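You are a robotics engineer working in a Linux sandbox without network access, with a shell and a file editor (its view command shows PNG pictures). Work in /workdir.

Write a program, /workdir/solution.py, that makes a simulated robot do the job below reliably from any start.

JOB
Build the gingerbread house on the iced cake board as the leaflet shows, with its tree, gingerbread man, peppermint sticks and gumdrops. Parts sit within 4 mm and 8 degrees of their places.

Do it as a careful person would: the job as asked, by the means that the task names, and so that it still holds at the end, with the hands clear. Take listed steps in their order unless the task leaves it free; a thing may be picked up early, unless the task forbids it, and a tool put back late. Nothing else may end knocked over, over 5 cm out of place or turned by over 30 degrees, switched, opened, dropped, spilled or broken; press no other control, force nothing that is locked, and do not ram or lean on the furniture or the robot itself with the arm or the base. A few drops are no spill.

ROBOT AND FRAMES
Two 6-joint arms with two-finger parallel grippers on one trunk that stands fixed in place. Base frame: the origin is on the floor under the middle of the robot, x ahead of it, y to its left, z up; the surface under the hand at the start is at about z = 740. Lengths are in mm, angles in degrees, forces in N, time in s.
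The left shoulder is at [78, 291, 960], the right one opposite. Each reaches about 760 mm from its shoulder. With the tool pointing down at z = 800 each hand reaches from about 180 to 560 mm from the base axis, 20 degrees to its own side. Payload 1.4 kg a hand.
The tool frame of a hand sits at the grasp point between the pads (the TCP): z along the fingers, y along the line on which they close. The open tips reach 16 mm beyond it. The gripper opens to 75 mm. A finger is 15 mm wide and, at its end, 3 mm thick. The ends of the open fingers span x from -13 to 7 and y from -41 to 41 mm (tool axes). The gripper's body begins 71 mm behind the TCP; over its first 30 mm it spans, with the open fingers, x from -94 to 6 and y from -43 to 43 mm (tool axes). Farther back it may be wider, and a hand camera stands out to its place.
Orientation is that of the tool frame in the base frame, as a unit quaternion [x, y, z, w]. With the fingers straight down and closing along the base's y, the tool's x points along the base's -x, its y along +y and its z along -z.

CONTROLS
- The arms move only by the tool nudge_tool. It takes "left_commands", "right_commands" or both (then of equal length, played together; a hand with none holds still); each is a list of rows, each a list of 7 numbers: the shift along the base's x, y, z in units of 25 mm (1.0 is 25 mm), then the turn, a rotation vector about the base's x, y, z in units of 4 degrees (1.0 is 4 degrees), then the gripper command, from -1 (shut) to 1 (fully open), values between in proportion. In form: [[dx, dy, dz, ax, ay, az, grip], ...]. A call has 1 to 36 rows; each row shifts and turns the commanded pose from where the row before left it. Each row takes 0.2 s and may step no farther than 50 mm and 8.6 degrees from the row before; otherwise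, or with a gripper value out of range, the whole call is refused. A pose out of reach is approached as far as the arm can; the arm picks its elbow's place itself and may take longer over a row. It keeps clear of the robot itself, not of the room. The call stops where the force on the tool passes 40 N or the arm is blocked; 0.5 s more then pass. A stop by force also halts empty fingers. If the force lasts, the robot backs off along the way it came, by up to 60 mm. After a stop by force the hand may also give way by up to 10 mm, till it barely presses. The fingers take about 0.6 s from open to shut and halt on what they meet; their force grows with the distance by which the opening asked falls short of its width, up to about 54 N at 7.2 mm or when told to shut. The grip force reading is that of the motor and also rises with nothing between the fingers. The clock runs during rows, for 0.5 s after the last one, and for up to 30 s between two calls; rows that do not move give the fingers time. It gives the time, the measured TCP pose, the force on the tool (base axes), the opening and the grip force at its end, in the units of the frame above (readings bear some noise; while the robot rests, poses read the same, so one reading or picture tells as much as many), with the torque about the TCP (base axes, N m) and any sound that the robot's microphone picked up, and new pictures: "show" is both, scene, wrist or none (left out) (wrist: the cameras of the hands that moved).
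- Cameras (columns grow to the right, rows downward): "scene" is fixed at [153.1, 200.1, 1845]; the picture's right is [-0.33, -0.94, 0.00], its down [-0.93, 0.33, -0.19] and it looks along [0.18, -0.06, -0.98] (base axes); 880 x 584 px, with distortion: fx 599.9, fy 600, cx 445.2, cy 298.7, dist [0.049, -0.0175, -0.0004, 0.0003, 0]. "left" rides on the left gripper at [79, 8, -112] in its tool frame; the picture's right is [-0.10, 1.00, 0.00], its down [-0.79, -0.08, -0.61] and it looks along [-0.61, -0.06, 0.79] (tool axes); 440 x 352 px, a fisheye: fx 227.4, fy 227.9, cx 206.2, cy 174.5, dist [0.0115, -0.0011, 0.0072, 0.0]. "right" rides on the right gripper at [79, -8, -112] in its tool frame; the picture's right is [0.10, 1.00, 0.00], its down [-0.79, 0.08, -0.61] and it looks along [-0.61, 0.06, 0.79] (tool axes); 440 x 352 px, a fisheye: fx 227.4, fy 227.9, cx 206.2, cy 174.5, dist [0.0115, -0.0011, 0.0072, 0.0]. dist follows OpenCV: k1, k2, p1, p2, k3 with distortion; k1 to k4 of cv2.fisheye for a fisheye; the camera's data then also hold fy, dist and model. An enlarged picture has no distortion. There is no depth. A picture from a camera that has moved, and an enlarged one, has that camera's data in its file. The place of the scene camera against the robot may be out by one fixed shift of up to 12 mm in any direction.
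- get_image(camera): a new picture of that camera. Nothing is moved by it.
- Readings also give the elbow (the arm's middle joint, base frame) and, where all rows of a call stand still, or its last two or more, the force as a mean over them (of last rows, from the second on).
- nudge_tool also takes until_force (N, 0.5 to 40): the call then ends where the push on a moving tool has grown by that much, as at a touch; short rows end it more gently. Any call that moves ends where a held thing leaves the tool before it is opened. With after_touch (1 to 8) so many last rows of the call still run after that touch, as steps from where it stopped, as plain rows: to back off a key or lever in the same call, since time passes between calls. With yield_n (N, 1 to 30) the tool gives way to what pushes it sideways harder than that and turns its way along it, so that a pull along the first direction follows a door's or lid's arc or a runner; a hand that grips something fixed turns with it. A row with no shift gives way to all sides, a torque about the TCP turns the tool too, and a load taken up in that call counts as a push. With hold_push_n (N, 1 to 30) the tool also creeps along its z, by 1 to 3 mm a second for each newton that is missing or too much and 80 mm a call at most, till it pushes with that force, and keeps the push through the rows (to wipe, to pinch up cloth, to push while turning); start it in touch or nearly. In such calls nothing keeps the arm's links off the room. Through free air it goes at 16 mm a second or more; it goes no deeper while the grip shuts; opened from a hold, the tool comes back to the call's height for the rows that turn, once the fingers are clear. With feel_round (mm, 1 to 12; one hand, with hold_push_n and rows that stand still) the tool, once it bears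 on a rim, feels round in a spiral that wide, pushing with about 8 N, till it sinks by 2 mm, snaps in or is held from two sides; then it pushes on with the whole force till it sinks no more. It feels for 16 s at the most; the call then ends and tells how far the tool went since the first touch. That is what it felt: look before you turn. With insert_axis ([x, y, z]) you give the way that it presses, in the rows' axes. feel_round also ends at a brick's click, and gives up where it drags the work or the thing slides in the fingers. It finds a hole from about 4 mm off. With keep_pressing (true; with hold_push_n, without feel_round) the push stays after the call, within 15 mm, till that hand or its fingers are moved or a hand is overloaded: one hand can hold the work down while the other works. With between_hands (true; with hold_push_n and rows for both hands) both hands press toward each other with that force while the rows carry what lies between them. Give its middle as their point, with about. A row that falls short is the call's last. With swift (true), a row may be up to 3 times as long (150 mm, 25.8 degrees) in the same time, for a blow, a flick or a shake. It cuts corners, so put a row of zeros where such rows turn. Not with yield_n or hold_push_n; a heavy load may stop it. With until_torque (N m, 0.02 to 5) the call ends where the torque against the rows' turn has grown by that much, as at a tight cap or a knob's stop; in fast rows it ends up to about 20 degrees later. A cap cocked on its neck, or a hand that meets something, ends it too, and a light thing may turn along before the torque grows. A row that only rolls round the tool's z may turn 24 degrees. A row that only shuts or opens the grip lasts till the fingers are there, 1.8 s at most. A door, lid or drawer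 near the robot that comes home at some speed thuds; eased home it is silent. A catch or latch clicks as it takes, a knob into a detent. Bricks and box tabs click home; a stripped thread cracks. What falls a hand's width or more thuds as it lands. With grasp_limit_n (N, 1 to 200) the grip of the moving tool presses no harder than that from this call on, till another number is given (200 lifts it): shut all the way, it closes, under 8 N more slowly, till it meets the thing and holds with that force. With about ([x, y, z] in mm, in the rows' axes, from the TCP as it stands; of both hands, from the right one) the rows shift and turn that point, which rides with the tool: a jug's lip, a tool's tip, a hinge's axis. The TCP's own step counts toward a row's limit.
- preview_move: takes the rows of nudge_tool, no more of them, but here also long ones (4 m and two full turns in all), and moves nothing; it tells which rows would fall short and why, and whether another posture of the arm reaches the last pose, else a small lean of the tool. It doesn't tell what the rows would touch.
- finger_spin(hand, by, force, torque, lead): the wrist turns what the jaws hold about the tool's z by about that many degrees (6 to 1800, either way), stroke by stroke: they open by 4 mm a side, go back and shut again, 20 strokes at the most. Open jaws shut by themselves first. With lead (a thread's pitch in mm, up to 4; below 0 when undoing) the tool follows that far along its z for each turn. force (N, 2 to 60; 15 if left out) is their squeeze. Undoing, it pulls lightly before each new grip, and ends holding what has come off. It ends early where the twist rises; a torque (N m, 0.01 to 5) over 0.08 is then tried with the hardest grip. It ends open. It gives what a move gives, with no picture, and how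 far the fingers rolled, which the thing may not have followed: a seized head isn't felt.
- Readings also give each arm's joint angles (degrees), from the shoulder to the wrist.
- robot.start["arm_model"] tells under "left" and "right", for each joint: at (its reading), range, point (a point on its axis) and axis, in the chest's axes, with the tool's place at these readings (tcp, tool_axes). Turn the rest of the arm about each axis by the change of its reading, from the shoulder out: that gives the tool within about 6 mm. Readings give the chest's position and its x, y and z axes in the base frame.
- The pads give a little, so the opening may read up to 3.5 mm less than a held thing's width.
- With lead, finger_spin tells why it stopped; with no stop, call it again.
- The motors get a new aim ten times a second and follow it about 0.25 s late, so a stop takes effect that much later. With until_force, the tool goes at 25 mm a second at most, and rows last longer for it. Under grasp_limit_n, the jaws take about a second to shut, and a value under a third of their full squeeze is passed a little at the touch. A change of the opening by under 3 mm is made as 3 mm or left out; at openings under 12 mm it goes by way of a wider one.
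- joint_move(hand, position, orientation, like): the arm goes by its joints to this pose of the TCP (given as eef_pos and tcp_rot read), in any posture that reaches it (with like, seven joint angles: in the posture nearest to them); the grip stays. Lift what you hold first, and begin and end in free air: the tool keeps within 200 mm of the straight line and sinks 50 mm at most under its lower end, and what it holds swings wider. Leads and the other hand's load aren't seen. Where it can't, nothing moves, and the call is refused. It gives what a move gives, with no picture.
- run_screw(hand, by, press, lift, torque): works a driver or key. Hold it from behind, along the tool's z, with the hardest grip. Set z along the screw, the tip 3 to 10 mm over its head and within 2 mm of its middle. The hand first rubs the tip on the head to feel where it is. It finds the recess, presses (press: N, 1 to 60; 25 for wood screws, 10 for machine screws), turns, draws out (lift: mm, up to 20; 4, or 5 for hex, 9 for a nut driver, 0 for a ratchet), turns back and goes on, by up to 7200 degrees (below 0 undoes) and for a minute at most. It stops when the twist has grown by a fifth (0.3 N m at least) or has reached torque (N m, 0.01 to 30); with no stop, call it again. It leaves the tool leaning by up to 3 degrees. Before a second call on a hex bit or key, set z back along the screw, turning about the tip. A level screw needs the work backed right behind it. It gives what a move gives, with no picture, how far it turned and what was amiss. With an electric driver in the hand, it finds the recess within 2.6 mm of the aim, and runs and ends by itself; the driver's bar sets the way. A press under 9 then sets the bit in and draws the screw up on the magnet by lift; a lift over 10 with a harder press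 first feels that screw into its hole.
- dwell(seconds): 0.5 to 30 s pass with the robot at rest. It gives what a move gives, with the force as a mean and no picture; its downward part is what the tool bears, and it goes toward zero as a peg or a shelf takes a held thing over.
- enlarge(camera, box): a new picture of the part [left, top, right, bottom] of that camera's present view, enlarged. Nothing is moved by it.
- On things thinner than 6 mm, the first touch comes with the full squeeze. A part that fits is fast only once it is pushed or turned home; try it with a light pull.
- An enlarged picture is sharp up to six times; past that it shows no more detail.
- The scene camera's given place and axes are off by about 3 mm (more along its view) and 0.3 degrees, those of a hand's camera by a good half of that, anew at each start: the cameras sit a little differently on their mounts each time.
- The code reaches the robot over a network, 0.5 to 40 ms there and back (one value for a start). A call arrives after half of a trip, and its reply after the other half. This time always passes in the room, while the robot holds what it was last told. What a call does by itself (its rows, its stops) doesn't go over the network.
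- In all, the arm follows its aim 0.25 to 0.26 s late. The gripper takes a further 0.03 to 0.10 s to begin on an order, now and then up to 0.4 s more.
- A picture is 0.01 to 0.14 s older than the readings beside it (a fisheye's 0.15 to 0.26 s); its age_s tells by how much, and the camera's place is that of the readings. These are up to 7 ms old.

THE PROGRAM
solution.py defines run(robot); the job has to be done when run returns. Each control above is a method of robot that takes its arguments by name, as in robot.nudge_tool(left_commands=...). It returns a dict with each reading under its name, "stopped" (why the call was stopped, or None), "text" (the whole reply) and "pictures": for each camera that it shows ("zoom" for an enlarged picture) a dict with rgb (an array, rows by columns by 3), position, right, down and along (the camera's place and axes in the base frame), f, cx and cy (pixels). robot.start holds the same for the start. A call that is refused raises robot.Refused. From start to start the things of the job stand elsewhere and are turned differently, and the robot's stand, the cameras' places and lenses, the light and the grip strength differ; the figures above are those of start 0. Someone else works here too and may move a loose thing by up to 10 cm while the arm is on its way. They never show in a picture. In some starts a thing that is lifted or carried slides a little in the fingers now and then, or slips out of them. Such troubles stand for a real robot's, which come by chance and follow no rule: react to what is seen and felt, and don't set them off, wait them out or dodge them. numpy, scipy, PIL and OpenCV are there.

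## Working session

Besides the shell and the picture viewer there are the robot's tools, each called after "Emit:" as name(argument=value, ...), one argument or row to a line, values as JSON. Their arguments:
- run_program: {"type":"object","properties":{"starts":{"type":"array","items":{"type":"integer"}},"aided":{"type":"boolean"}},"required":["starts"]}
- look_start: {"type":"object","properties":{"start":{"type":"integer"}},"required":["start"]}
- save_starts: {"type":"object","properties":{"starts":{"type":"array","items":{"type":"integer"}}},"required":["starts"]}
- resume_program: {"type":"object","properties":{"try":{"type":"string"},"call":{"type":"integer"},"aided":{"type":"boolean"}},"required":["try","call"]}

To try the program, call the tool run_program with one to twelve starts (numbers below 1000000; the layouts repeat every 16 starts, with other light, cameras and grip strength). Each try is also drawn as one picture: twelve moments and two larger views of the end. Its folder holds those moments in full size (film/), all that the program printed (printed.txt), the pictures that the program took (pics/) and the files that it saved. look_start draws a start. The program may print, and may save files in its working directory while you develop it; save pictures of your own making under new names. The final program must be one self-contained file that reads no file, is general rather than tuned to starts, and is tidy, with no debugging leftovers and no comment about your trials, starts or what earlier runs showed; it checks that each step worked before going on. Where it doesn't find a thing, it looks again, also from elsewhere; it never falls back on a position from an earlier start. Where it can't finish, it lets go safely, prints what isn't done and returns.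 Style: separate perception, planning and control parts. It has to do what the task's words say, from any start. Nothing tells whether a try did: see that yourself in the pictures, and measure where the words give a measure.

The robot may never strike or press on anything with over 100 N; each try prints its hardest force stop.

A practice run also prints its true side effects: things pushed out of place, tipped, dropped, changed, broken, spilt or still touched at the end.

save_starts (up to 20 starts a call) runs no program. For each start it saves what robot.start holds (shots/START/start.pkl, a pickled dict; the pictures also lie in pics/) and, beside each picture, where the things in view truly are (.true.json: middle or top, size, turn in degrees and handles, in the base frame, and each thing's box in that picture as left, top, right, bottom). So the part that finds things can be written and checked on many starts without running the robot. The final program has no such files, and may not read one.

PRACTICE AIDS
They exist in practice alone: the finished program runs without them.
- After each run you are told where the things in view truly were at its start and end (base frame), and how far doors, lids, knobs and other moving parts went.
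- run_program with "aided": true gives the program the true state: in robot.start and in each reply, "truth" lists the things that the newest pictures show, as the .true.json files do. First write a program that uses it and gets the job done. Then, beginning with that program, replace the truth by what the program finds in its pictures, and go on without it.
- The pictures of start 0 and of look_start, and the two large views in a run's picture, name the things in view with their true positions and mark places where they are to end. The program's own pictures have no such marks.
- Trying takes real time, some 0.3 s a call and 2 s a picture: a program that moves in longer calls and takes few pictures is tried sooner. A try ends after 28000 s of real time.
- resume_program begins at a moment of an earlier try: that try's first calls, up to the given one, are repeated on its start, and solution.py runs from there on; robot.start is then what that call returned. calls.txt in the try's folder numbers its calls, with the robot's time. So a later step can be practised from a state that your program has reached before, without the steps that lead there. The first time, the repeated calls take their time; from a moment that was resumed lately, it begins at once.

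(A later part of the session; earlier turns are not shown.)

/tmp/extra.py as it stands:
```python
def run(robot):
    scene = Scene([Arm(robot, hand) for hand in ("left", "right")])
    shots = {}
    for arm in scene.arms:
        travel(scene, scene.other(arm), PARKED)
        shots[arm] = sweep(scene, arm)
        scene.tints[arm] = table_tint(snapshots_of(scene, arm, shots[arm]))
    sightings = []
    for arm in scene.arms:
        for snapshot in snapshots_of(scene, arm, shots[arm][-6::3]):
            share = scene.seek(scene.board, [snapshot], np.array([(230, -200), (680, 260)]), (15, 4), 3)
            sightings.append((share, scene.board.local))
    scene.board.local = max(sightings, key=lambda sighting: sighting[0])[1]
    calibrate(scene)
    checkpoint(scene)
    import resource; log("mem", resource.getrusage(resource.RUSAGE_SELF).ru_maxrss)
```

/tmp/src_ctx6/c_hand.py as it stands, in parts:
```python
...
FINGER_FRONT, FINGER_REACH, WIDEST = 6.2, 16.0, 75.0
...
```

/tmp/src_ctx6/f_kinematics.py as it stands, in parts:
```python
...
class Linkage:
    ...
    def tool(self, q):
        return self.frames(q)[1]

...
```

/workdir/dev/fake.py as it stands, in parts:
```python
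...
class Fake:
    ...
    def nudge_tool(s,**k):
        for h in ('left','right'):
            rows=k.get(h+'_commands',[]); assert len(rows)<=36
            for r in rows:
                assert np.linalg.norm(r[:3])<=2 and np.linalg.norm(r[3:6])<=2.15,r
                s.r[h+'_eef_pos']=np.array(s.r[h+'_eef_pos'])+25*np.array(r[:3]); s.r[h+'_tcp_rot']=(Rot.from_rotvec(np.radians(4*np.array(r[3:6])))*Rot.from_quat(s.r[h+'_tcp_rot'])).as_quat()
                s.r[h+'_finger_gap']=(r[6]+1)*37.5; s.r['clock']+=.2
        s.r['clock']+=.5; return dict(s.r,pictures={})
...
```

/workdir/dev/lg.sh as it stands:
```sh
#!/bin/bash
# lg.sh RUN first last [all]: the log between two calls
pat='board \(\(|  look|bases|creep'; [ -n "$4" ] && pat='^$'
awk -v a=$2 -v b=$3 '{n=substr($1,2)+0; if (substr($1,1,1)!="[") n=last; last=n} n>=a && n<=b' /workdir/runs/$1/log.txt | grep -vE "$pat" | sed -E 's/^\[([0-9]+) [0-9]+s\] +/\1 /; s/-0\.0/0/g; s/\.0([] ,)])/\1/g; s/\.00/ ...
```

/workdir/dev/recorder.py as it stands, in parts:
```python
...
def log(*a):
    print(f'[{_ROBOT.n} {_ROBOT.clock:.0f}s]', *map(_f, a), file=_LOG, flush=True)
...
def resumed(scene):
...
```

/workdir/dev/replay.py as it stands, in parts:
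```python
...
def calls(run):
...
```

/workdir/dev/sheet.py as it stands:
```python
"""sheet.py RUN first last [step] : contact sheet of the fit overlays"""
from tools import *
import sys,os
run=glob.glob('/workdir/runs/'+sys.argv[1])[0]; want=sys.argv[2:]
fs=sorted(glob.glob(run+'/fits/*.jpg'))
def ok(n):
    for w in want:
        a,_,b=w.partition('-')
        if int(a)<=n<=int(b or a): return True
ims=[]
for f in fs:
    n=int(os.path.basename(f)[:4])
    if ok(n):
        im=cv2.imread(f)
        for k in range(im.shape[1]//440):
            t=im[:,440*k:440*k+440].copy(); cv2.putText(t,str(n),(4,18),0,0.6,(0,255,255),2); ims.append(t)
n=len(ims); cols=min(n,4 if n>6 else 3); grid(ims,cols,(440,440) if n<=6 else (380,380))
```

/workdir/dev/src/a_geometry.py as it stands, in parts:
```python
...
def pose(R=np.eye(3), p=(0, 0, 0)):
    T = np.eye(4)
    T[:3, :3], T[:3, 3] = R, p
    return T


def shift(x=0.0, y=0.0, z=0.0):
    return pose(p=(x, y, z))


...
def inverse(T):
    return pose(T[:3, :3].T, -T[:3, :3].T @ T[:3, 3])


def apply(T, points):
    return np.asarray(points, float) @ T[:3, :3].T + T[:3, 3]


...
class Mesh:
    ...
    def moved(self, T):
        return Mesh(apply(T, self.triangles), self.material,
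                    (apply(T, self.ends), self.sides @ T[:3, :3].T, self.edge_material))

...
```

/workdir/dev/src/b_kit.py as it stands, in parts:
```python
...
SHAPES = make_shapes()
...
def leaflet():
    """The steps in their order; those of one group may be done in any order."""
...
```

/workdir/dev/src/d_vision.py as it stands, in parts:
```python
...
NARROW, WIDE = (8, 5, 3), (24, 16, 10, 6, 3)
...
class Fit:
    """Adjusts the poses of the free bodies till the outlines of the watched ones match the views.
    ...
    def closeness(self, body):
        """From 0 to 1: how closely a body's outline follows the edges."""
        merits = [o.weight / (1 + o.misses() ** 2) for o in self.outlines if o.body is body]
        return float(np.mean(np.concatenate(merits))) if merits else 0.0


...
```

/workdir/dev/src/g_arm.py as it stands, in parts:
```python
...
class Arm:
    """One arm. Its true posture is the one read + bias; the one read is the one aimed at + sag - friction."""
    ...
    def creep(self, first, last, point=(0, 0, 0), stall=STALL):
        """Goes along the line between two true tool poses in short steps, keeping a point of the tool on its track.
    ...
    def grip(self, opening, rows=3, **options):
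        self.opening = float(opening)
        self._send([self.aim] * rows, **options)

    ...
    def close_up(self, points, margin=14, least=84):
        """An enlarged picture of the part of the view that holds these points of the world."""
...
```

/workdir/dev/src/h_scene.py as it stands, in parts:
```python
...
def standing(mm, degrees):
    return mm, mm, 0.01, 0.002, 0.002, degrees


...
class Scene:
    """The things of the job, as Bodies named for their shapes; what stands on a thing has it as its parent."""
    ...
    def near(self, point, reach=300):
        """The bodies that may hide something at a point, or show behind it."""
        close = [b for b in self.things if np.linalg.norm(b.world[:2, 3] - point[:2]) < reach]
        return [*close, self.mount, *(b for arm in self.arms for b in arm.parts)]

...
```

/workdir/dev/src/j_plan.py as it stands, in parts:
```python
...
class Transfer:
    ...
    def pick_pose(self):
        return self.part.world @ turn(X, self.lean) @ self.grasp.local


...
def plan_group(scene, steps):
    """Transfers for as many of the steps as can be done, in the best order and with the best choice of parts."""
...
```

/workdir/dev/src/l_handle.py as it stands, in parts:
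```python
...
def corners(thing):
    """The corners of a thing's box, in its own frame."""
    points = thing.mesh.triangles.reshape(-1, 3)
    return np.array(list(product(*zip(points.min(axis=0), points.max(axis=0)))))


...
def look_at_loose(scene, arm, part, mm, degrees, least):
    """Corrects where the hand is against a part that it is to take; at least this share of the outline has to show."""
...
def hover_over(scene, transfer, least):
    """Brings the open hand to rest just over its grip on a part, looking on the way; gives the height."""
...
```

```bash
cd /workdir/dev; cat > /tmp/z.py <<'E'
from replay import *
np.set_printoptions(suppress=True,precision=2,linewidth=200)
d,c=calls('029_start34')
for n,name,a,r in c:
    if 113<=n<=131 and name=='nudge_tool':
        h=[k for k in a if 'comm' in k][0].split('_')[0]
        print(n,h,r['clock'],r[h+'_eef_pos'],r[h+'_tcp_rot'],r[h+'_finger_gap'],r[h+'_finger_force'],r[h+'_wrist_force'],r[h+'_joint angles'],[l for l in r['text'].split('\n') if 'sound' in l or 'hear' in l], [(x['centre'],x['yaw'],x['tilt']) for x in r['truth'] if 'wall' in x['name']] if r.get('truth') else '')
E
./py /tmp/z.py; ./py sheet.py 029_start34 102 110 121 133; grep -m3 "PLAN" ../runs/029_start34/log.txt; ./lg.sh 029_start34 75 101 | cut -c1-150
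```

```text
113 left 247.5 [472.6, 52.3, 808.8] [0.669, 0.732, -0.091, 0.087] 3.8 18.3 [-0.2, 0.8, 0.8] [30.9, 52.9, 0.0, 65.9, 53.4, 77.8, -53.1] [] [([389.0, 242.0, 779.0], -92.0, 0), ([474.0, 47.0, 784.0], -86.0, 2)]
116 left 249.1 [473.0, 52.6, 806.5] [0.669, 0.732, -0.091, 0.087] 3.8 17.6 [0.3, -0.3, 2.5] [30.8, 53.1, 0.0, 66.0, 53.0, 77.8, -53.1] [] [([389.0, 242.0, 779.0], -92.0, 0), ([474.0, 46.0, 781.0], -86.0, 2)]
117 left 249.8 [472.8, 52.3, 806.2] [0.669, 0.732, -0.091, 0.087] 3.8 17.6 [0.7, 0.2, 6.6] [30.9, 53.1, 0.0, 66.1, 52.9, 77.8, -53.1] [] [([389.0, 242.0, 779.0], -92.0, 0), ([474.0, 46.0, 781.0], -86.0, 2)]
118 left 250.6 [472.7, 52.1, 805.9] [0.668, 0.733, -0.09, 0.088] 3.8 18.4 [2.5, -0.1, 10.0] [30.9, 53.1, 0.0, 66.2, 52.9, 77.9, -53.0] [] [([389.0, 242.0, 779.0], -92.0, 0), ([474.0, 46.0, 781.0], -86.0, 2)]
119 left 251.3 [472.7, 52.1, 805.5] [0.668, 0.733, -0.09, 0.088] 3.8 17.8 [1.0, 0.8, 12.1] [30.9, 53.1, 0.0, 66.3, 52.7, 77.9, -52.9] [] [([389.0, 242.0, 779.0], -92.0, 0), ([474.0, 46.0, 781.0], -86.0, 2)]
122 left 253.7 [472.4, 51.9, 801.6] [0.669, 0.733, -0.089, 0.086] 14.7 0.1 [-0.6, -0.6, 1.2] [31.0, 53.6, 0.0, 66.3, 52.3, 78.0, -52.9] [] [([389.0, 242.0, 779.0], -92.0, 0), ([475.0, 46.0, 781.0], -86.0, 1)]
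123 left 254.6 [473.0, 51.9, 804.1] [0.668, 0.733, -0.089, 0.087] 14.7 0.1 [-0.4, -0.4, -0.8] [31.0, 53.4, 0.0, 66.1, 52.7, 78.0, -52.9] [] [([389.0, 242.0, 779.0], -92.0, 0), ([471.0, 46.0, 781.0], -86.0, 7)]
124 left 255.4 [473.1, 51.7, 809.4] [0.669, 0.733, -0.089, 0.087] 14.7 0.1 [0.3, 0.1, -2.0] [31.0, 53.0, 0.0, 65.6, 53.5, 78.0, -52.9] [] [([389.0, 242.0, 779.0], -92.0, 0), ([471.0, 46.0, 781.0], -86.0, 7)]
125 left 256.1 [472.7, 51.4, 812.2] [0.669, 0.732, -0.09, 0.087] 14.7 0.0 [1.4, 0.4, -1.9] [31.0, 52.8, 0.0, 65.3, 54.1, 78.0, -52.9] [] [([389.0, 242.0, 779.0], -92.0, 0), ([471.0, 46.0, 781.0], -86.0, 7)]
126 left 256.9 [472.7, 51.5, 814.6] [0.669, 0.732, -0.09, 0.087] 14.7 0.1 [0.2, -0.3, -0.4] [31.0, 52.6, 0.0, 65.0, 54.6, 78.0, -52.9] [] [([389.0, 242.0, 779.0], -92.0, 0), ([471.0, 46.0, 781.0], -86.0, 7)]
127 left 257.6 [472.6, 51.6, 818.3] [0.669, 0.733, -0.089, 0.087] 14.7 0.1 [-0.4, 0.5, -1.9] [31.0, 52.3, 0.0, 64.6, 55.1, 78.0, -53.0] [] [([389.0, 242.0, 779.0], -92.0, 0), ([471.0, 46.0, 781.0], -86.0, 7)]
128 left 258.4 [472.3, 52.1, 821.3] [0.669, 0.733, -0.089, 0.087] 14.7 0.1 [0.8, -0.4, -0.9] [31.0, 52.0, 0.0, 64.7, 55.4, 78.0, -53.0] [] [([389.0, 242.0, 779.0], -92.0, 0), ([471.0, 46.0, 781.0], -86.0, 7)]
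129 left 259.1 [472.3, 52.1, 824.4] [0.669, 0.732, -0.09, 0.087] 14.7 0.1 [0.8, -0.1, -0.8] [31.0, 51.8, 0.0, 64.2, 56.1, 78.0, -53.0] [] [([389.0, 242.0, 779.0], -92.0, 0), ([471.0, 46.0, 781.0], -86.0, 7)]
130 left 259.9 [472.2, 52.2, 825.8] [0.669, 0.732, -0.09, 0.087] 14.7 0.0 [0.4, -0.8, -1.8] [31.0, 51.8, 0.0, 63.9, 56.4, 78.0, -53.0] [] [([389.0, 242.0, 779.0], -92.0, 0), ([471.0, 46.0, 781.0], -86.0, 7)]
131 left 261.6 [472.5, 52.2, 845.9] [0.668, 0.734, -0.089, 0.084] 14.7 0.1 [-0.1, 0.4, -0.9] [31.0, 51.1, 0.0, 60.4, 60.9, 78.1, -52.9] [] [([389.0, 242.0, 779.0], -92.0, 0), ([458.0, 45.0, 777.0], -86.0, 34)]
[79 184s] PLAN wall left 0.50 0 [0.3 0.0 -1.0 -1.8 0.0 57.8]
[134 268s] PLAN wall left 0.10 0 [0.0 0.0 -1.0 -0.0 0.0 49.0]
[190 336s] PLAN door left 3.30 0 [0.0 0.1 -1.0 -0.0 -0.6 36.0]
76 board right (346,0.98) (9.13,0.27)
78 board right (445,1) (5.95,0.30)
78 hand-eye [-2.2 -1.6 -3.5] miss 1.09 [-2.9 0.8 -0.2 2.1 -2 -1.2]
78 mount (0,0) 0 0
78 seek wide rack ((0.22,466,234,85),(0.96,476,233,-94))
78 seek narrow rack ((0.95,500,374,-98),(0.25,499,376,82))
78 seek roof ((0.97,372,-250,159))
78 seek roof ((0.96,491,-289,-2))
78 seek chimney ((0.86,419,-467,11),(0.62,418,-470,106))
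78 seek stick holder ((0.82,588,-242,56))
78 seek red gumdrop ((1,573,-334,0))
78 seek green gumdrop ((0.96,446,-137,0))
78 seek yellow gumdrop ((0.85,520,-168,0))
79 STATE 79 cpu 61.93
79 PLAN wall left 0.50 0 [0.3 0 -1 -1.8 0 57.8]
86 hover 10 [0.7 -0.4 0.1] [0.2 -0.1 0.2]
91 down [0.5 0 0.6]
92 gripped 3.80 17.70
97 lifted 3.80 17.80
98 in hand (86,0.71) [0.4 -0.2 -0.2 -1.2 0.2 0]
```

View /tmp/v.png

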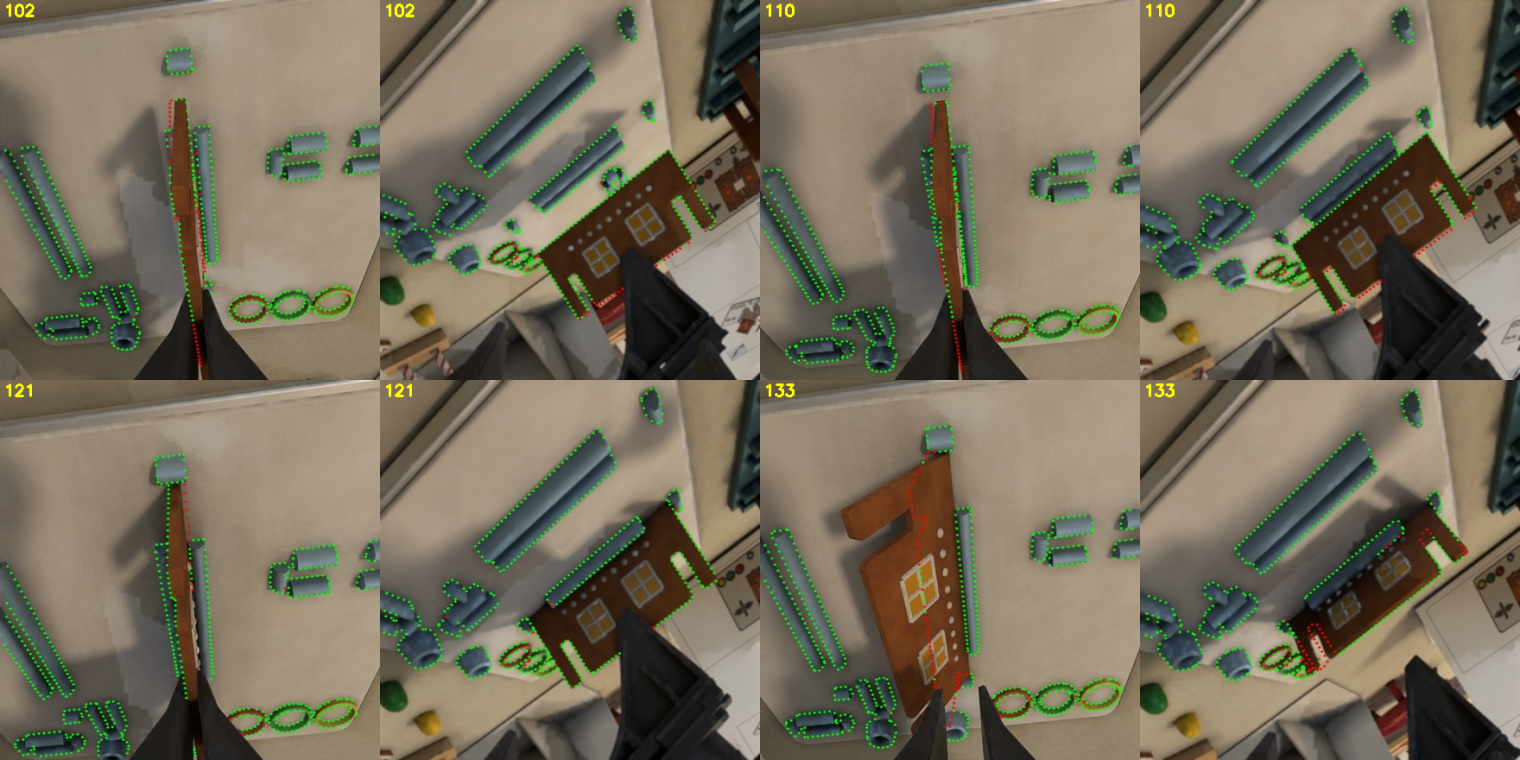

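```bash
cd /workdir/dev
cat build.py; cat > /tmp/exp.py <<'E'
def run(robot):
    scene = Scene([Arm(robot, hand) for hand in ("left", "right")])
    resumed(scene)
    steps = next(g for g in leaflet() if g)
    transfer = plan_group(scene, steps)[0]
    arm, part, grasp = transfer.arm, transfer.part, transfer.grasp
    log("PLAN", part.name, arm.hand, grasp.local[:3, 1], grasp.local[:3, 2])
    height = hover_over(scene, transfer, 0.4)
    arm.creep(shift(z=height) @ transfer.pick_pose(), transfer.pick_pose())
    look_at_loose(scene, arm, part, 1, 1, 0.3)
    if part.name == "roof":
        tests = [(0, 1), (0, 2), (0, 3), (0, 5), (0, 7), (19.5, 16), (19, 16), (18.5, 16), (18, 16), (0, 3), (0, 2)]
    else:
        tests = [(29.5, 3), (29, 3), (28.5, 3), (28, 3), (27, 3), (28, 2), (28, 2), (28, 1), (28, 5), (0, 2), (0, 3)]
    for opening, limit in tests:
        arm.grip(opening, grasp_limit_n=limit)
        first = arm.gap, arm.squeeze
        arm.grip(opening)
        share = None
        if part.name == "roof":
            view = arm.close_up(apply(part.world, corners(part)))
            closing = (inverse(part.world) @ arm.tool.world)[:3, 1]
            start, scores, shares = part.local, [], np.linspace(0.92, 1.02, 11)
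            for s in shares:
                part.mesh = SHAPES["roof"].moved(pose(np.eye(3) - (1 - s) * np.outer(closing, closing)))
                scores.append(Fit([view], [part], scene.near(part.position), {part: standing(3, 3)}, (16, *NARROW)).closeness(part)); part.local = start
            w = np.maximum(np.array(scores) - 0.85 * max(scores), 0); share = np.average(shares, weights=w) * 100
            part.mesh = SHAPES["roof"]
        log("TEST", opening, limit, first, (arm.gap, arm.squeeze), share)
        arm.grip(grasp.width + 8)
E
./py build.py /tmp/exp.py
```

```text
"""build.py [final | extra.py]: joins src/*.py into /workdir/solution.py"""
import sys,glob,re
arg=sys.argv[1] if len(sys.argv)>1 else ''
parts=[]
for f in sorted(glob.glob('/workdir/dev/src/?_*.py')):
    s=open(f).read(); s=re.sub(r'^from [a-z]_\w+ import \*\n+','',s,flags=re.M); parts.append(s.strip('\n'))
s='\n\n\n'.join(parts)+'\n'
if arg=='final':
    s=re.sub(r'^\s*log\(.*\n','',s,flags=re.M); s=re.sub(r'^.*# DEV\n','',s,flags=re.M)
else:
    if arg: s+='\n\n'+open(arg).read()
    s+=open('/workdir/dev/recorder.py').read()
open('/workdir/solution.py','w').write(s); compile(s,'solution.py','exec'); print(len(s.splitlines()),'lines')
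2164 lines
```

Emit:
resume_program(
  try="029_start41",
  call=417,
  aided=true,
)

```text
start 41: the program ran to its end; ended at 604 s after 36 calls; force stops 0; side effects: ginger roof1 broken; ginger roof1 is still touched; picture: runs/030_start41/film.png
truly, at the start (base frame, mm): iced cake board middle [415.0, -12.0, 752.0], turned -3.0 degrees; gingerbread wall middle [314.0, 256.0, 779.0], turned -90.0 degrees; doorway gable middle [418.0, 255.0, 801.0], turned -90.0 degrees; tree half middle [411.0, 423.0, 789.0], turned -96.0 degrees; gingerbread roof middle [310.0, -224.0, 752.0], turned -8.0 degrees; gingerbread wall middle [366.0, 255.0, 779.0], turned -90.0 degrees; window gable middle [470.0, 255.0, 801.0], turned -90.0 degrees; tree half middle [463.0, 418.0, 789.0], turned -96.0 degrees; gingerbread roof middle [424.0, -212.0, 752.0], turned 3.0 degrees; gingerbread door cookie middle [308.0, 433.0, 773.0], turned -96.0 degrees; gingerbread man middle [360.0, 428.0, 778.0], turned -96.0 degrees; gingerbread chimney middle [517.0, -424.0, 763.0], turned -160.0 degrees; peppermint stick middle [580.0, -261.0, 775.0], turned -85.0 degrees; peppermint stick middle [583.0, -301.0, 775.0], turned -85.0 degrees; red gumdrop middle [464.0, -402.0, 750.0], turned -82.0 degrees; green gumdrop middle [503.0, -224.0, 750.0], turned 8.0 degrees
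truly, at the end (base frame, mm): iced cake board middle [415.0, -12.0, 752.0], turned -3.0 degrees; gingerbread wall middle [430.0, 10.0, 781.0], turned -93.0 degrees; doorway gable middle [384.0, -35.0, 803.0], turned -3.0 degrees; tree half middle [411.0, 423.0, 789.0], turned -96.0 degrees; gingerbread roof middle [310.0, -224.0, 752.0], turned -8.0 degrees; gingerbread wall middle [345.0, 14.0, 781.0], turned -93.0 degrees; window gable middle [391.0, 61.0, 803.0], turned -3.0 degrees; tree half middle [463.0, 418.0, 789.0], turned -96.0 degrees; gingerbread roof middle [427.0, -211.0, 753.0], turned 2.0 degrees; gingerbread door cookie middle [363.0, -58.0, 775.0], turned -93.0 degrees; gingerbread man middle [360.0, 428.0, 778.0], turned -96.0 degrees; gingerbread chimney middle [517.0, -424.0, 763.0], turned -160.0 degrees; peppermint stick middle [580.0, -261.0, 775.0], turned -85.0 degrees; peppermint stick middle [583.0, -301.0, 775.0], turned -85.0 degrees; red gumdrop middle [464.0, -402.0, 750.0], turned -82.0 degrees; green gumdrop middle [503.0, -224.0, 750.0], turned 8.0 degrees
CRASH <run_path>.Stopped: stopped in row 3 (right hand): the held thing left the tool; the commanded pose is now the measured one
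```

```bash
cd /workdir/dev; ./lg.sh 030_start41 0 1000 | tail -30; cat > /tmp/z.py <<'E'
from replay import *
d,c=calls('030_start41')
for n,name,a,r in c:
    if name=='nudge_tool' and n>426:
        h=[k for k in a if 'comm' in k][0].split('_')[0]
        print(n,r['clock'],round(a[h+'_commands'][-1][-1]*37.5+37.5,1),a.get('grasp_limit_n'),r[h+'_finger_gap'],r[h+'_finger_force'],r['stopped'],[l for l in r['text'].split('\n') if 'sound' in l or 'hear' in l or 'grip' in l])
E
./py /tmp/z.py
```

```text
417 resumed /workdir/runs/029_start41/state_417.npy 0.58
417 PLAN roof right [-0.9 0.5 0] [0.4 0.6 -0.7]
423 hover 10 [-0.5 -0.1 -0.7] [0 -0.1 -0.2]
431 TEST 0 1 (19.40,5.20) (19.40,5.80) 96.66
435 TEST 0 2 (19.90,3.20) (19.90,3) 98.10
439 TEST 0 3 (19.70,4.30) (19.70,4.50) 97.60
443 TEST 0 5 (19.70,3.60) (19.70,3) 97.61
447 TEST 0 7 (19.70,5.10) (19.70,4.50) 96.64
451 TEST 19.50 16 (19.70,3.90) (19.70,3.90) 97.20
453 INTERRUPTED right stopped in row 3 (right hand): the held thing left the tool; the commanded pose is now the measured one ()
Traceback (most recent call last):
  File "solution.py", line 2162, in run
    try: _run(_ROBOT)
         ~~~~^^^^^^^^
  File "solution.py", line 2028, in run
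    arm.grip(opening, grasp_limit_n=limit)
    ~~~~~~~~^^^^^^^^^^^^^^^^^^^^^^^^^^^^^^
  File "solution.py", line 1048, in grip
    self._send([self.aim] * rows, **options)
    ~~~~~~~~~~^^^^^^^^^^^^^^^^^^^^^^^^^^^^^^
  File "solution.py", line 951, in _send
    raise Stopped(reply["stopped"]) if reply["stopped"] else FellShort(f"the {self.hand} arm does not reach")
<run_path>.Stopped: stopped in row 3 (right hand): the held thing left the tool; the commanded pose is now the measured one
427 570.0 39.5 None 40.1 0.0 None []
429 573.3 0.0 1 19.4 5.2 None []
430 574.5 0.0 None 19.4 5.8 None []
432 577.5 27.5 None 25.4 0.0 None []
433 579.0 0.0 2 19.9 3.2 None []
434 580.2 0.0 None 19.9 3.0 None []
436 582.1 27.5 None 27.8 0.1 None []
437 583.8 0.0 3 19.7 4.3 None []
438 585.0 0.0 None 19.7 4.5 None []
440 587.3 27.5 None 27.6 0.0 None []
441 589.0 0.0 5 19.7 3.6 None []
442 590.2 0.0 None 19.7 3.0 None []
444 592.2 27.5 None 27.6 0.0 None []
445 593.8 0.0 7 19.7 5.1 None []
446 594.9 0.0 None 19.7 4.5 None []
448 597.4 27.5 None 27.6 0.0 None []
449 598.8 19.5 16 19.7 3.9 None []
450 599.9 19.5 None 19.7 3.9 None []
452 602.0 27.5 None 27.8 0.0 None []
453 603.5 19.0 16 16.3 44.0 stopped in row 3 (right hand): the held thing left the tool; the commanded pose is now the measured one []
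```

```bash
cd /workdir/dev
cat > /tmp/exp.py <<'E'
def run(robot):
    scene = Scene([Arm(robot, hand) for hand in ("left", "right")])
    resumed(scene)
    steps = next(g for g in leaflet() if g and g[0].name == "chimney")
    transfer = plan_group(scene, steps)[0]
    arm, part, grasp = transfer.arm, transfer.part, transfer.grasp
    log("PLAN", part.name, arm.hand, grasp.local[:3, 1], grasp.local[:3, 2], grasp.width)
    height = hover_over(scene, transfer, 0.4)
    arm.creep(shift(z=height) @ transfer.pick_pose(), transfer.pick_pose())
    h = arm.hand
    def g(opening, rows, **o):
        t = _ROBOT.clock
        r = robot.nudge_tool(**{h + "_commands": [[0] * 6 + [2 * opening / WIDEST - 1]] * rows}, **o)
        return r[h + "_finger_gap"], r[h + "_finger_force"], r["clock"] - t, r["stopped"]
    for rep in range(8):
        for limit in (1, 2, 3, 5, 7):
            for margin in (4, 8, 20):
                a = g(grasp.width + margin + 0.13 * rep, 2)
                b = g(0, 1, grasp_limit_n=limit)
                c = g(0, 2)
                log("TEST", limit, margin, a[0], b, c)
    g(grasp.width + 20, 2)
E
./py build.py /tmp/exp.py
```

```text
2156 lines
```

Emit:
resume_program(
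  try="029_start41",
  call=417,
)

```text
start 41: the program ran to its end; ended at 1010 s after 371 calls; force stops 0; side effects: none; picture: runs/031_start41/film.png
truly, at the start (base frame, mm): iced cake board middle [415.0, -12.0, 752.0], turned -3.0 degrees; gingerbread wall middle [314.0, 256.0, 779.0], turned -90.0 degrees; doorway gable middle [418.0, 255.0, 801.0], turned -90.0 degrees; tree half middle [411.0, 423.0, 789.0], turned -96.0 degrees; gingerbread roof middle [310.0, -224.0, 752.0], turned -8.0 degrees; gingerbread wall middle [366.0, 255.0, 779.0], turned -90.0 degrees; window gable middle [470.0, 255.0, 801.0], turned -90.0 degrees; tree half middle [463.0, 418.0, 789.0], turned -96.0 degrees; gingerbread roof middle [424.0, -212.0, 752.0], turned 3.0 degrees; gingerbread door cookie middle [308.0, 433.0, 773.0], turned -96.0 degrees; gingerbread man middle [360.0, 428.0, 778.0], turned -96.0 degrees; gingerbread chimney middle [517.0, -424.0, 763.0], turned -160.0 degrees; peppermint stick middle [580.0, -261.0, 775.0], turned -85.0 degrees; peppermint stick middle [583.0, -301.0, 775.0], turned -85.0 degrees; red gumdrop middle [464.0, -402.0, 750.0], turned -82.0 degrees; green gumdrop middle [503.0, -224.0, 750.0], turned 8.0 degrees
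truly, at the end (base frame, mm): iced cake board middle [415.0, -12.0, 752.0], turned -3.0 degrees; gingerbread wall middle [430.0, 10.0, 781.0], turned -93.0 degrees; doorway gable middle [384.0, -35.0, 803.0], turned -3.0 degrees; tree half middle [411.0, 423.0, 789.0], turned -96.0 degrees; gingerbread roof middle [310.0, -224.0, 752.0], turned -8.0 degrees; gingerbread wall middle [345.0, 14.0, 781.0], turned -93.0 degrees; window gable middle [391.0, 61.0, 803.0], turned -3.0 degrees; tree half middle [463.0, 418.0, 789.0], turned -96.0 degrees; gingerbread roof middle [424.0, -212.0, 752.0], turned 3.0 degrees; gingerbread door cookie middle [363.0, -58.0, 775.0], turned -93.0 degrees; gingerbread man middle [360.0, 428.0, 778.0], turned -96.0 degrees; gingerbread chimney middle [526.0, -421.0, 764.0], turned -160.0 degrees; peppermint stick middle [580.0, -261.0, 775.0], turned -85.0 degrees; peppermint stick middle [583.0, -301.0, 775.0], turned -85.0 degrees; red gumdrop middle [464.0, -402.0, 750.0], turned -82.0 degrees; green gumdrop middle [503.0, -224.0, 750.0], turned 8.0 degrees
```

```bash
cd /workdir/dev; grep PLAN ../runs/031_start41/log.txt; cat > /tmp/z.py <<'E'
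import re,collections
D=collections.defaultdict(list)
for t in open('/workdir/runs/031_start41/log.txt'):
    if 'TEST' in t:
        w=re.split(r'[ (),\n]+',t.split('TEST ')[1]); D[w[0],w[1]].append(f"{float(w[3]):.1f}/{float(w[4]):.1f}/{float(w[5]):.1f}s>{float(w[7]):.1f}/{float(w[8]):.1f}"+('!' if w[6]!='None' else ''))
for k,v in D.items(): print(k,' '.join(v))
E
python3 /tmp/z.py
```

```text
[417 0s] PLAN chimney right [0.0 1.0 0.0] [0.3 0.0 -1.0] 30
('1', '4') 28.3/3.4/1.9s>28.8/5.7 30.0/1.0/1.0s>30.0/1.1 28.6/5.5/2.1s>28.8/5.3 28.8/4.7/1.2s>28.8/3.7 28.8/3.6/1.1s>28.8/4.1 28.6/3.0/1.3s>28.6/3.0 28.3/3.6/1.2s>28.3/4.2 28.3/3.6/1.1s>28.3/3.6
('1', '8') 28.6/7.4/1.9s>28.8/5.9 29.3/2.2/1.1s>29.3/1.6 29.3/3.4/1.3s>29.3/2.0 29.3/2.4/1.3s>29.3/2.1 29.0/1.9/1.3s>29.0/2.4 28.8/1.4/1.4s>28.8/1.7 28.3/4.1/1.4s>28.3/4.4 27.1/1.9/2.1s>28.1/5.4
('1', '20') 29.3/3.1/2.1s>29.3/2.8 29.5/1.1/2.1s>29.5/1.3 28.8/4.3/2.1s>28.8/3.6 28.8/4.5/2.1s>28.8/3.8 29.3/1.6/2.1s>29.3/1.6 29.0/1.1/2.2s>29.0/1.3 27.1/1.2/2.9s>27.8/6.6 29.3/1.4/2.1s>29.3/1.4
('2', '4') 28.6/6.2/1.7s>28.6/5.9 28.6/5.7/1.1s>28.6/6.0 28.8/5.1/1.2s>28.8/4.6 28.8/4.9/1.1s>28.8/4.6 28.3/5.7/1.2s>28.3/5.6 26.9/18.6/1.1s>28.1/6.3 28.3/2.6/1.2s>28.3/2.7 28.6/2.5/1.1s>28.6/2.4
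('2', '8') 28.8/6.2/1.3s>28.8/5.8 28.8/6.3/1.4s>28.8/5.9 28.8/4.9/1.4s>28.8/5.2 29.0/2.8/1.3s>29.0/2.3 28.8/2.9/1.4s>28.8/2.7 29.3/1.2/1.3s>29.3/1.2 28.8/1.6/1.4s>28.8/1.8 28.8/1.5/1.4s>28.8/1.2
('2', '20') 28.8/5.6/2.3s>28.8/5.6 29.3/2.8/2.2s>29.3/2.3 29.3/2.6/2.2s>29.3/3.0 29.3/1.7/2.2s>29.3/1.7 29.0/1.6/2.1s>29.0/1.5 28.6/2.3/2.1s>28.6/2.0 27.6/8.3/2.1s>27.8/6.8 29.0/1.4/2.2s>29.0/1.4
('3', '4') 28.3/7.4/1.8s>28.6/6.0 28.6/7.0/1.2s>28.6/7.5 29.0/3.3/0.9s>29.0/3.2 29.0/2.8/1.0s>29.0/3.1 28.3/6.1/1.1s>28.3/6.8 28.3/3.8/1.2s>28.3/3.6 28.3/3.0/1.3s>28.3/3.2 27.6/6.6/1.7s>27.6/7.3
('3', '8') 29.0/3.6/1.4s>29.0/3.7 29.0/3.1/1.3s>29.0/2.9 28.8/4.2/1.3s>28.8/4.3 28.8/4.2/1.4s>28.8/4.5 28.8/2.8/1.3s>28.8/3.1 28.8/2.0/1.4s>28.8/2.0 27.8/7.5/1.5s>27.6/7.5 27.1/19.6/1.6s>27.8/7.0
('3', '20') 28.8/4.4/2.1s>28.8/3.7 28.8/4.6/2.1s>28.8/4.6 28.8/5.2/2.1s>28.8/5.1 27.1/16.6/2.1s>28.3/7.0 29.0/2.5/2.3s>27.6/7.4 27.6/8.6/2.9s>27.8/7.3 29.0/2.3/2.4s>29.0/1.9 27.8/6.6/2.8s>27.8/6.6
('5', '4') 28.3/8.4/1.1s>28.3/8.2 28.3/7.7/1.1s>28.3/8.2 28.8/4.9/1.1s>28.8/5.1 28.8/3.4/1.1s>28.8/3.6 28.3/3.3/1.2s>28.3/2.9 28.3/3.0/1.1s>28.3/3.5 27.8/7.5/1.7s>27.8/7.4 28.3/2.8/1.1s>28.3/3.5
('5', '8') 29.0/3.8/1.3s>29.0/3.6 29.0/3.8/1.3s>29.0/3.7 28.3/7.2/1.9s>28.3/7.0 28.8/4.0/1.3s>28.8/4.9 27.6/9.0/1.6s>27.6/9.0 27.6/9.0/1.5s>27.6/9.5 27.6/8.8/1.6s>27.6/8.1 27.6/7.9/1.5s>27.6/7.3
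('5', '20') 28.8/4.5/2.1s>28.8/4.2 28.8/4.4/2.1s>28.8/4.2 28.8/3.0/2.1s>28.8/3.4 28.1/10.1/2.1s>28.3/6.5 27.6/9.0/2.3s>27.6/9.6 27.6/9.2/2.3s>27.6/9.3 28.1/5.3/2.2s>28.1/5.0 27.6/8.8/2.3s>27.6/8.3
('7', '4') 28.8/5.3/1.2s>28.8/5.6 28.3/8.0/1.2s>28.3/8.5 28.3/7.7/1.1s>28.3/7.3 28.3/5.4/1.1s>28.3/6.4 27.6/9.5/1.1s>27.6/9.4 27.6/7.5/1.7s>27.6/7.6 27.6/9.6/1.4s>27.6/9.8 27.4/11.8/1.2s>27.4/11.2
('7', '8') 28.8/5.4/1.4s>28.8/5.7 28.1/11.5/1.6s>28.1/11.4 27.8/10.7/1.3s>27.8/10.5 28.1/7.3/1.4s>28.1/6.7 27.6/8.9/1.5s>27.6/9.2 27.6/8.5/1.5s>27.6/8.9 27.8/7.2/1.3s>27.8/7.0 27.4/10.5/1.3s>27.4/10.7
('7', '20') 28.8/5.2/2.2s>28.8/5.6 28.8/4.7/2.1s>28.8/5.1 28.3/8.3/2.2s>28.3/8.6 28.1/8.0/2.2s>28.1/7.7 27.8/7.3/2.3s>27.8/7.1 27.6/8.6/2.4s>27.6/9.1 27.6/9.0/2.3s>27.6/8.6 27.6/7.2/2.3s>27.6/7.5
```

```bash
cd /workdir/dev
python3 - <<'E'
s=open('/tmp/exp.py').read()
a=s.index('    for rep in range(8)'); b=s.index('    g(grasp.width + 20, 2)')
s=s[:a]+'''    g(grasp.width + 10, 2, grasp_limit_n=200)
    for rep in range(10):
        for short in (0.5, 1.0, 1.5, 2.0):
            for margin in (4, 8, 20):
                a = g(grasp.width + margin + 0.13 * rep, 2)
                b = g(grasp.width - short, 1 + 2 * (rep % 2))
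                c = g(grasp.width - short, 2)
                log("TEST", short, margin, a[0], b, c)
'''+s[b:]
open('/tmp/exp.py','w').write(s)
E
./py build.py /tmp/exp.py
```

```text
2157 lines
```

Emit:
resume_program(
  try="029_start41",
  call=417,
)

```text
start 41: the program ran to its end; ended at 951 s after 372 calls; force stops 0; side effects: ginger chimney broken; picture: runs/032_start41/film.png
truly, at the start (base frame, mm): iced cake board middle [415.0, -12.0, 752.0], turned -3.0 degrees; gingerbread wall middle [314.0, 256.0, 779.0], turned -90.0 degrees; doorway gable middle [418.0, 255.0, 801.0], turned -90.0 degrees; tree half middle [411.0, 423.0, 789.0], turned -96.0 degrees; gingerbread roof middle [310.0, -224.0, 752.0], turned -8.0 degrees; gingerbread wall middle [366.0, 255.0, 779.0], turned -90.0 degrees; window gable middle [470.0, 255.0, 801.0], turned -90.0 degrees; tree half middle [463.0, 418.0, 789.0], turned -96.0 degrees; gingerbread roof middle [424.0, -212.0, 752.0], turned 3.0 degrees; gingerbread door cookie middle [308.0, 433.0, 773.0], turned -96.0 degrees; gingerbread man middle [360.0, 428.0, 778.0], turned -96.0 degrees; gingerbread chimney middle [517.0, -424.0, 763.0], turned -160.0 degrees; peppermint stick middle [580.0, -261.0, 775.0], turned -85.0 degrees; peppermint stick middle [583.0, -301.0, 775.0], turned -85.0 degrees; red gumdrop middle [464.0, -402.0, 750.0], turned -82.0 degrees; green gumdrop middle [503.0, -224.0, 750.0], turned 8.0 degrees
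truly, at the end (base frame, mm): iced cake board middle [415.0, -12.0, 752.0], turned -3.0 degrees; gingerbread wall middle [430.0, 10.0, 781.0], turned -93.0 degrees; doorway gable middle [384.0, -35.0, 803.0], turned -3.0 degrees; tree half middle [411.0, 423.0, 789.0], turned -96.0 degrees; gingerbread roof middle [310.0, -224.0, 752.0], turned -8.0 degrees; gingerbread wall middle [345.0, 14.0, 781.0], turned -93.0 degrees; window gable middle [391.0, 61.0, 803.0], turned -3.0 degrees; tree half middle [463.0, 418.0, 789.0], turned -96.0 degrees; gingerbread roof middle [424.0, -212.0, 752.0], turned 3.0 degrees; gingerbread door cookie middle [363.0, -58.0, 775.0], turned -93.0 degrees; gingerbread man middle [360.0, 428.0, 778.0], turned -96.0 degrees; gingerbread chimney middle [517.0, -424.0, 764.0], turned -160.0 degrees; peppermint stick middle [580.0, -261.0, 775.0], turned -85.0 degrees; peppermint stick middle [583.0, -301.0, 775.0], turned -85.0 degrees; red gumdrop middle [464.0, -402.0, 750.0], turned -82.0 degrees; green gumdrop middle [503.0, -224.0, 750.0], turned 8.0 degrees
```

```bash
sed -i 's/031_start41/032_start41/' /tmp/z.py; python3 /tmp/z.py
```

```text
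Traceback (most recent call last):
  File "/tmp/z.py", line 5, in <module>
    w=re.split(r'[ (),\n]+',t.split('TEST ')[1]); D[w[0],w[1]].append(f"{float(w[3]):.1f}/{float(w[4]):.1f}/{float(w[5]):.1f}s>{float(w[7]):.1f}/{float(w[8]):.1f}"+('!' if w[6]!='None' else ''))
                                                                                                                                ~~~~~^^^^^^
ValueError: could not convert string to float: 'in'
```

```bash
cat > /tmp/z.py <<'E'
import re,collections,sys
D=collections.defaultdict(list)
for t in open(f'/workdir/runs/{sys.argv[1]}/log.txt'):
    if 'TEST' in t:
        t=re.sub(r'stopped in[^)]*\)[^)]*','STOP',t)
        w=re.split(r'[ (),\n]+',t.split('TEST ')[1]); D[w[0],w[1]].append(f"{float(w[3]):.1f}/{float(w[4]):.0f}/{float(w[5]):.1f}s"+(f">{float(w[7]):.1f}/{float(w[8]):.0f}" if abs(float(w[7])-float(w[3]))>0.1 else '')+('!' if 'STOP' in t else ''))
for k,v in D.items(): print(k,' '.join(v))
E
python3 /tmp/z.py 032_start41
```

```text
('0.50', '4') 29.3/2/1.0s 30.0/0/1.4s 30.0/0/0.7s 30.0/0/1.3s 30.0/0/0.7s 30.0/0/1.1s 30.0/0/0.8s 30.0/0/1.4s 30.0/0/0.9s 30.0/0/1.1s
('0.50', '8') 29.5/1/1.0s 30.0/0/1.4s 30.0/0/1.1s 30.0/0/1.4s 30.0/0/0.9s 30.0/0/1.1s 30.0/0/0.9s 30.0/0/1.4s 30.0/0/1.0s 30.0/0/1.3s
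('0.50', '20') 30.0/1/5.6s 30.0/0/1.3s 30.0/0/1.0s 30.0/0/1.4s 30.0/0/0.9s 30.0/0/1.3s 30.0/0/0.9s 30.0/0/1.3s 30.0/0/1.0s 30.0/0/1.3s
('1.00', '4') 29.3/2/0.8s 28.8/0/1.3s 28.8/0/0.8s 28.8/0/1.1s 28.8/0/1.0s 28.8/0/1.3s 28.8/0/0.9s 28.8/0/1.3s 28.8/0/0.7s 28.8/0/1.4s
('1.00', '8') 28.3/9/1.1s 28.8/0/1.6s 28.8/0/0.8s 28.8/0/1.3s 28.8/0/1.0s 28.8/0/1.4s 28.8/0/0.9s 28.8/0/1.3s 28.8/0/0.9s 28.8/0/1.2s
('1.00', '20') 28.3/9/1.1s 28.8/0/1.4s 28.8/0/0.9s 28.8/0/1.4s 28.8/0/1.0s 28.8/0/1.4s 28.8/0/1.0s 28.8/0/1.3s 28.8/0/0.9s 28.8/0/1.4s
('1.50', '4') 29.0/4/0.9s 28.8/0/1.2s 28.8/0/0.9s 28.8/0/1.4s 28.8/0/0.7s 28.8/0/1.2s 28.8/0/1.0s 28.8/0/1.4s 28.8/0/0.9s 28.8/0/1.3s
('1.50', '8') 28.8/5/0.9s 28.8/0/1.1s 28.8/0/1.0s 28.8/0/1.3s 28.8/0/0.7s 28.8/0/1.3s 28.8/0/0.7s 28.8/0/1.4s 28.8/0/0.9s 28.8/0/1.3s
('1.50', '20') 28.3/9/1.0s! 28.8/0/1.3s 28.8/0/1.0s 28.8/0/1.3s 28.8/0/0.9s 28.8/0/1.3s 28.8/0/0.9s 28.8/0/1.4s 28.8/0/1.0s 28.8/0/1.3s
('2.00', '4') 27.8/0/1.0s! 27.8/0/1.3s 27.8/0/0.7s 27.8/0/1.3s 27.8/0/0.9s 27.8/0/1.4s 27.8/0/0.9s 27.8/0/1.1s 27.8/0/1.0s 27.8/0/1.3s
('2.00', '8') 27.8/0/0.9s 27.8/0/1.4s 27.8/0/0.9s 27.8/0/1.3s 27.8/0/1.0s 27.8/0/1.4s 27.8/0/0.9s 27.8/0/1.3s 27.8/0/1.0s 27.8/0/1.4s
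('2.00', '20') 27.8/0/0.9s 27.8/0/1.4s 27.8/0/0.9s 27.8/0/1.4s 27.8/0/1.0s 27.8/0/1.4s 27.8/0/1.0s 27.8/0/1.3s 27.8/0/0.9s 27.8/0/1.4s
```

```bash
cd /workdir/dev; cat > /tmp/z2.py <<'E'
from replay import *
d,c=calls('032_start41')
for n,name,a,r in c:
    if name=='nudge_tool' and 427<n<466:
        h=[k for k in a if 'comm' in k][0].split('_')[0]
        print(n,r['clock'],len(a[h+'_commands']),round(a[h+'_commands'][-1][-1]*37.5+37.5,1),a.get('grasp_limit_n'),r[h+'_finger_gap'],r[h+'_finger_force'],r[h+'_eef_pos'],r[h+'_wrist_force'],r['stopped'],[l for l in r['text'].split('\n') if not l.startswith(('left','right','chest','clock'))])
E
./py /tmp/z2.py | cut -c1-250
```

```text
428 565.5 2 40.0 200 40.1 0.1 [513.5, -423.6, 787.4] [-2.5, 0.7, 0.2] None []
429 566.4 2 34.0 None 34.1 0.0 [513.2, -424.7, 787.1] [-2.4, 0.7, 0.9] None []
430 567.4 1 29.5 None 29.3 2.4 [513.1, -425.2, 787.0] [-2.3, -0.6, 1.5] None []
431 568.3 2 29.5 None 29.3 2.2 [512.9, -425.3, 787.1] [-2.1, 1.0, 1.8] None []
432 569.4 2 38.0 None 38.4 0.1 [513.5, -424.4, 786.8] [-2.7, 0.8, 1.0] None []
433 570.4 1 29.5 None 29.5 1.2 [513.0, -425.0, 786.9] [-2.6, 1.1, 0.2] None []
434 571.3 2 29.5 None 29.5 1.4 [513.1, -425.0, 786.9] [-2.7, 0.7, 1.4] None []
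435 572.6 2 50.0 None 49.7 0.1 [512.8, -424.8, 786.6] [1.1, -0.8, 0.6] None []
436 578.2 1 29.5 None 30.0 1.2 [513.1, -424.9, 786.7] [-1.5, 0.7, 1.4] None []
437 579.1 2 29.5 None 30.0 1.2 [513.1, -424.9, 786.7] [-2.2, 0.2, 0.3] None []
438 580.2 2 34.0 None 33.8 0.1 [513.0, -424.8, 786.7] [0.2, -0.2, 1.3] None []
439 581.0 1 29.0 None 29.3 2.4 [513.0, -424.7, 786.7] [1.0, -0.6, 0.7] None []
440 581.9 2 29.0 None 29.3 2.5 [513.0, -424.7, 786.6] [0.4, 0.8, 1.3] None []
441 582.9 2 38.0 None 38.4 0.0 [512.9, -424.6, 786.6] [1.8, -0.5, 1.2] None []
442 584.0 1 29.0 None 28.3 9.3 [513.3, -424.6, 786.2] [-2.4, 1.0, 0.8] None []
443 584.9 2 29.0 None 28.3 8.7 [513.4, -424.6, 786.2] [-3.0, 0.6, 0.3] None []
444 586.1 2 50.0 None 50.4 0.0 [513.2, -425.0, 786.4] [-2.4, 0.4, 0.9] None []
445 587.2 1 29.0 None 28.3 8.7 [513.2, -424.8, 786.5] [0.9, -0.7, 2.1] None []
446 588.2 2 29.0 None 28.3 9.1 [513.2, -424.8, 786.5] [0.0, 0.1, 0.7] None []
447 589.3 2 34.0 None 34.3 0.1 [513.2, -424.6, 786.4] [1.9, -0.6, -0.2] None []
448 590.2 1 28.5 None 29.0 3.8 [513.2, -424.6, 786.4] [0.2, 0.4, 1.4] None []
449 591.2 2 28.5 None 29.0 3.6 [513.2, -424.6, 786.4] [0.9, -0.8, 1.0] None []
450 592.3 2 38.0 None 38.2 0.0 [513.1, -424.5, 786.3] [0.0, -1.2, 1.4] None []
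451 593.2 1 28.5 None 28.8 4.8 [513.1, -425.1, 786.2] [-1.7, 0.2, 0.2] None []
452 594.2 2 28.5 None 28.8 5.1 [513.2, -425.1, 786.2] [-1.9, 0.9, 0.9] None []
453 595.3 2 50.0 None 49.9 0.1 [513.6, -424.5, 786.3] [-2.9, 0.5, 0.0] None []
454 596.3 1 28.5 None 28.3 9.3 [513.6, -424.5, 786.4] [0.1, 0.2, 1.2] stopped in row 1 (right hand): the held thing left the tool; the commanded pose is now the measured one ['stopped in row 1 (right hand): the held thing left the tool; the commanded
455 597.3 2 28.5 None 28.3 9.1 [513.8, -424.6, 786.6] [-0.2, -0.1, 0.9] None []
456 598.2 2 34.0 None 34.3 0.0 [513.9, -424.6, 786.6] [0.3, 0.2, 0.2] None []
457 599.2 1 28.0 None 27.8 0.0 [513.9, -424.6, 786.7] [0.4, -0.6, -0.5] stopped in row 1 (right hand): the held thing left the tool; the commanded pose is now the measured one ['stopped in row 1 (right hand): the held thing left the tool; the command
458 600.1 2 28.0 None 27.8 0.2 [513.9, -424.6, 786.7] [-0.9, 0.1, 0.1] None []
459 601.1 2 38.0 None 37.9 0.0 [513.9, -424.5, 786.7] [0.9, 1.0, -0.2] None []
460 602.0 1 28.0 None 27.8 0.1 [513.9, -424.5, 786.7] [-0.3, 0.5, -0.6] None []
461 603.0 2 28.0 None 27.8 0.2 [513.9, -424.5, 786.7] [0.6, -0.5, 0.9] None []
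462 604.1 2 50.0 None 49.9 0.1 [513.9, -424.5, 786.7] [-0.1, -0.2, -1.2] None []
463 605.0 1 28.0 None 27.8 0.0 [513.9, -424.5, 786.7] [0.2, 0.4, -0.5] None []
464 606.0 2 28.0 None 27.8 0.1 [513.9, -424.5, 786.7] [-0.1, -0.4, 0.1] None []
465 607.1 2 34.1 None 33.8 0.2 [513.9, -424.5, 786.7] [0.6, -0.9, -0.2] None []
```

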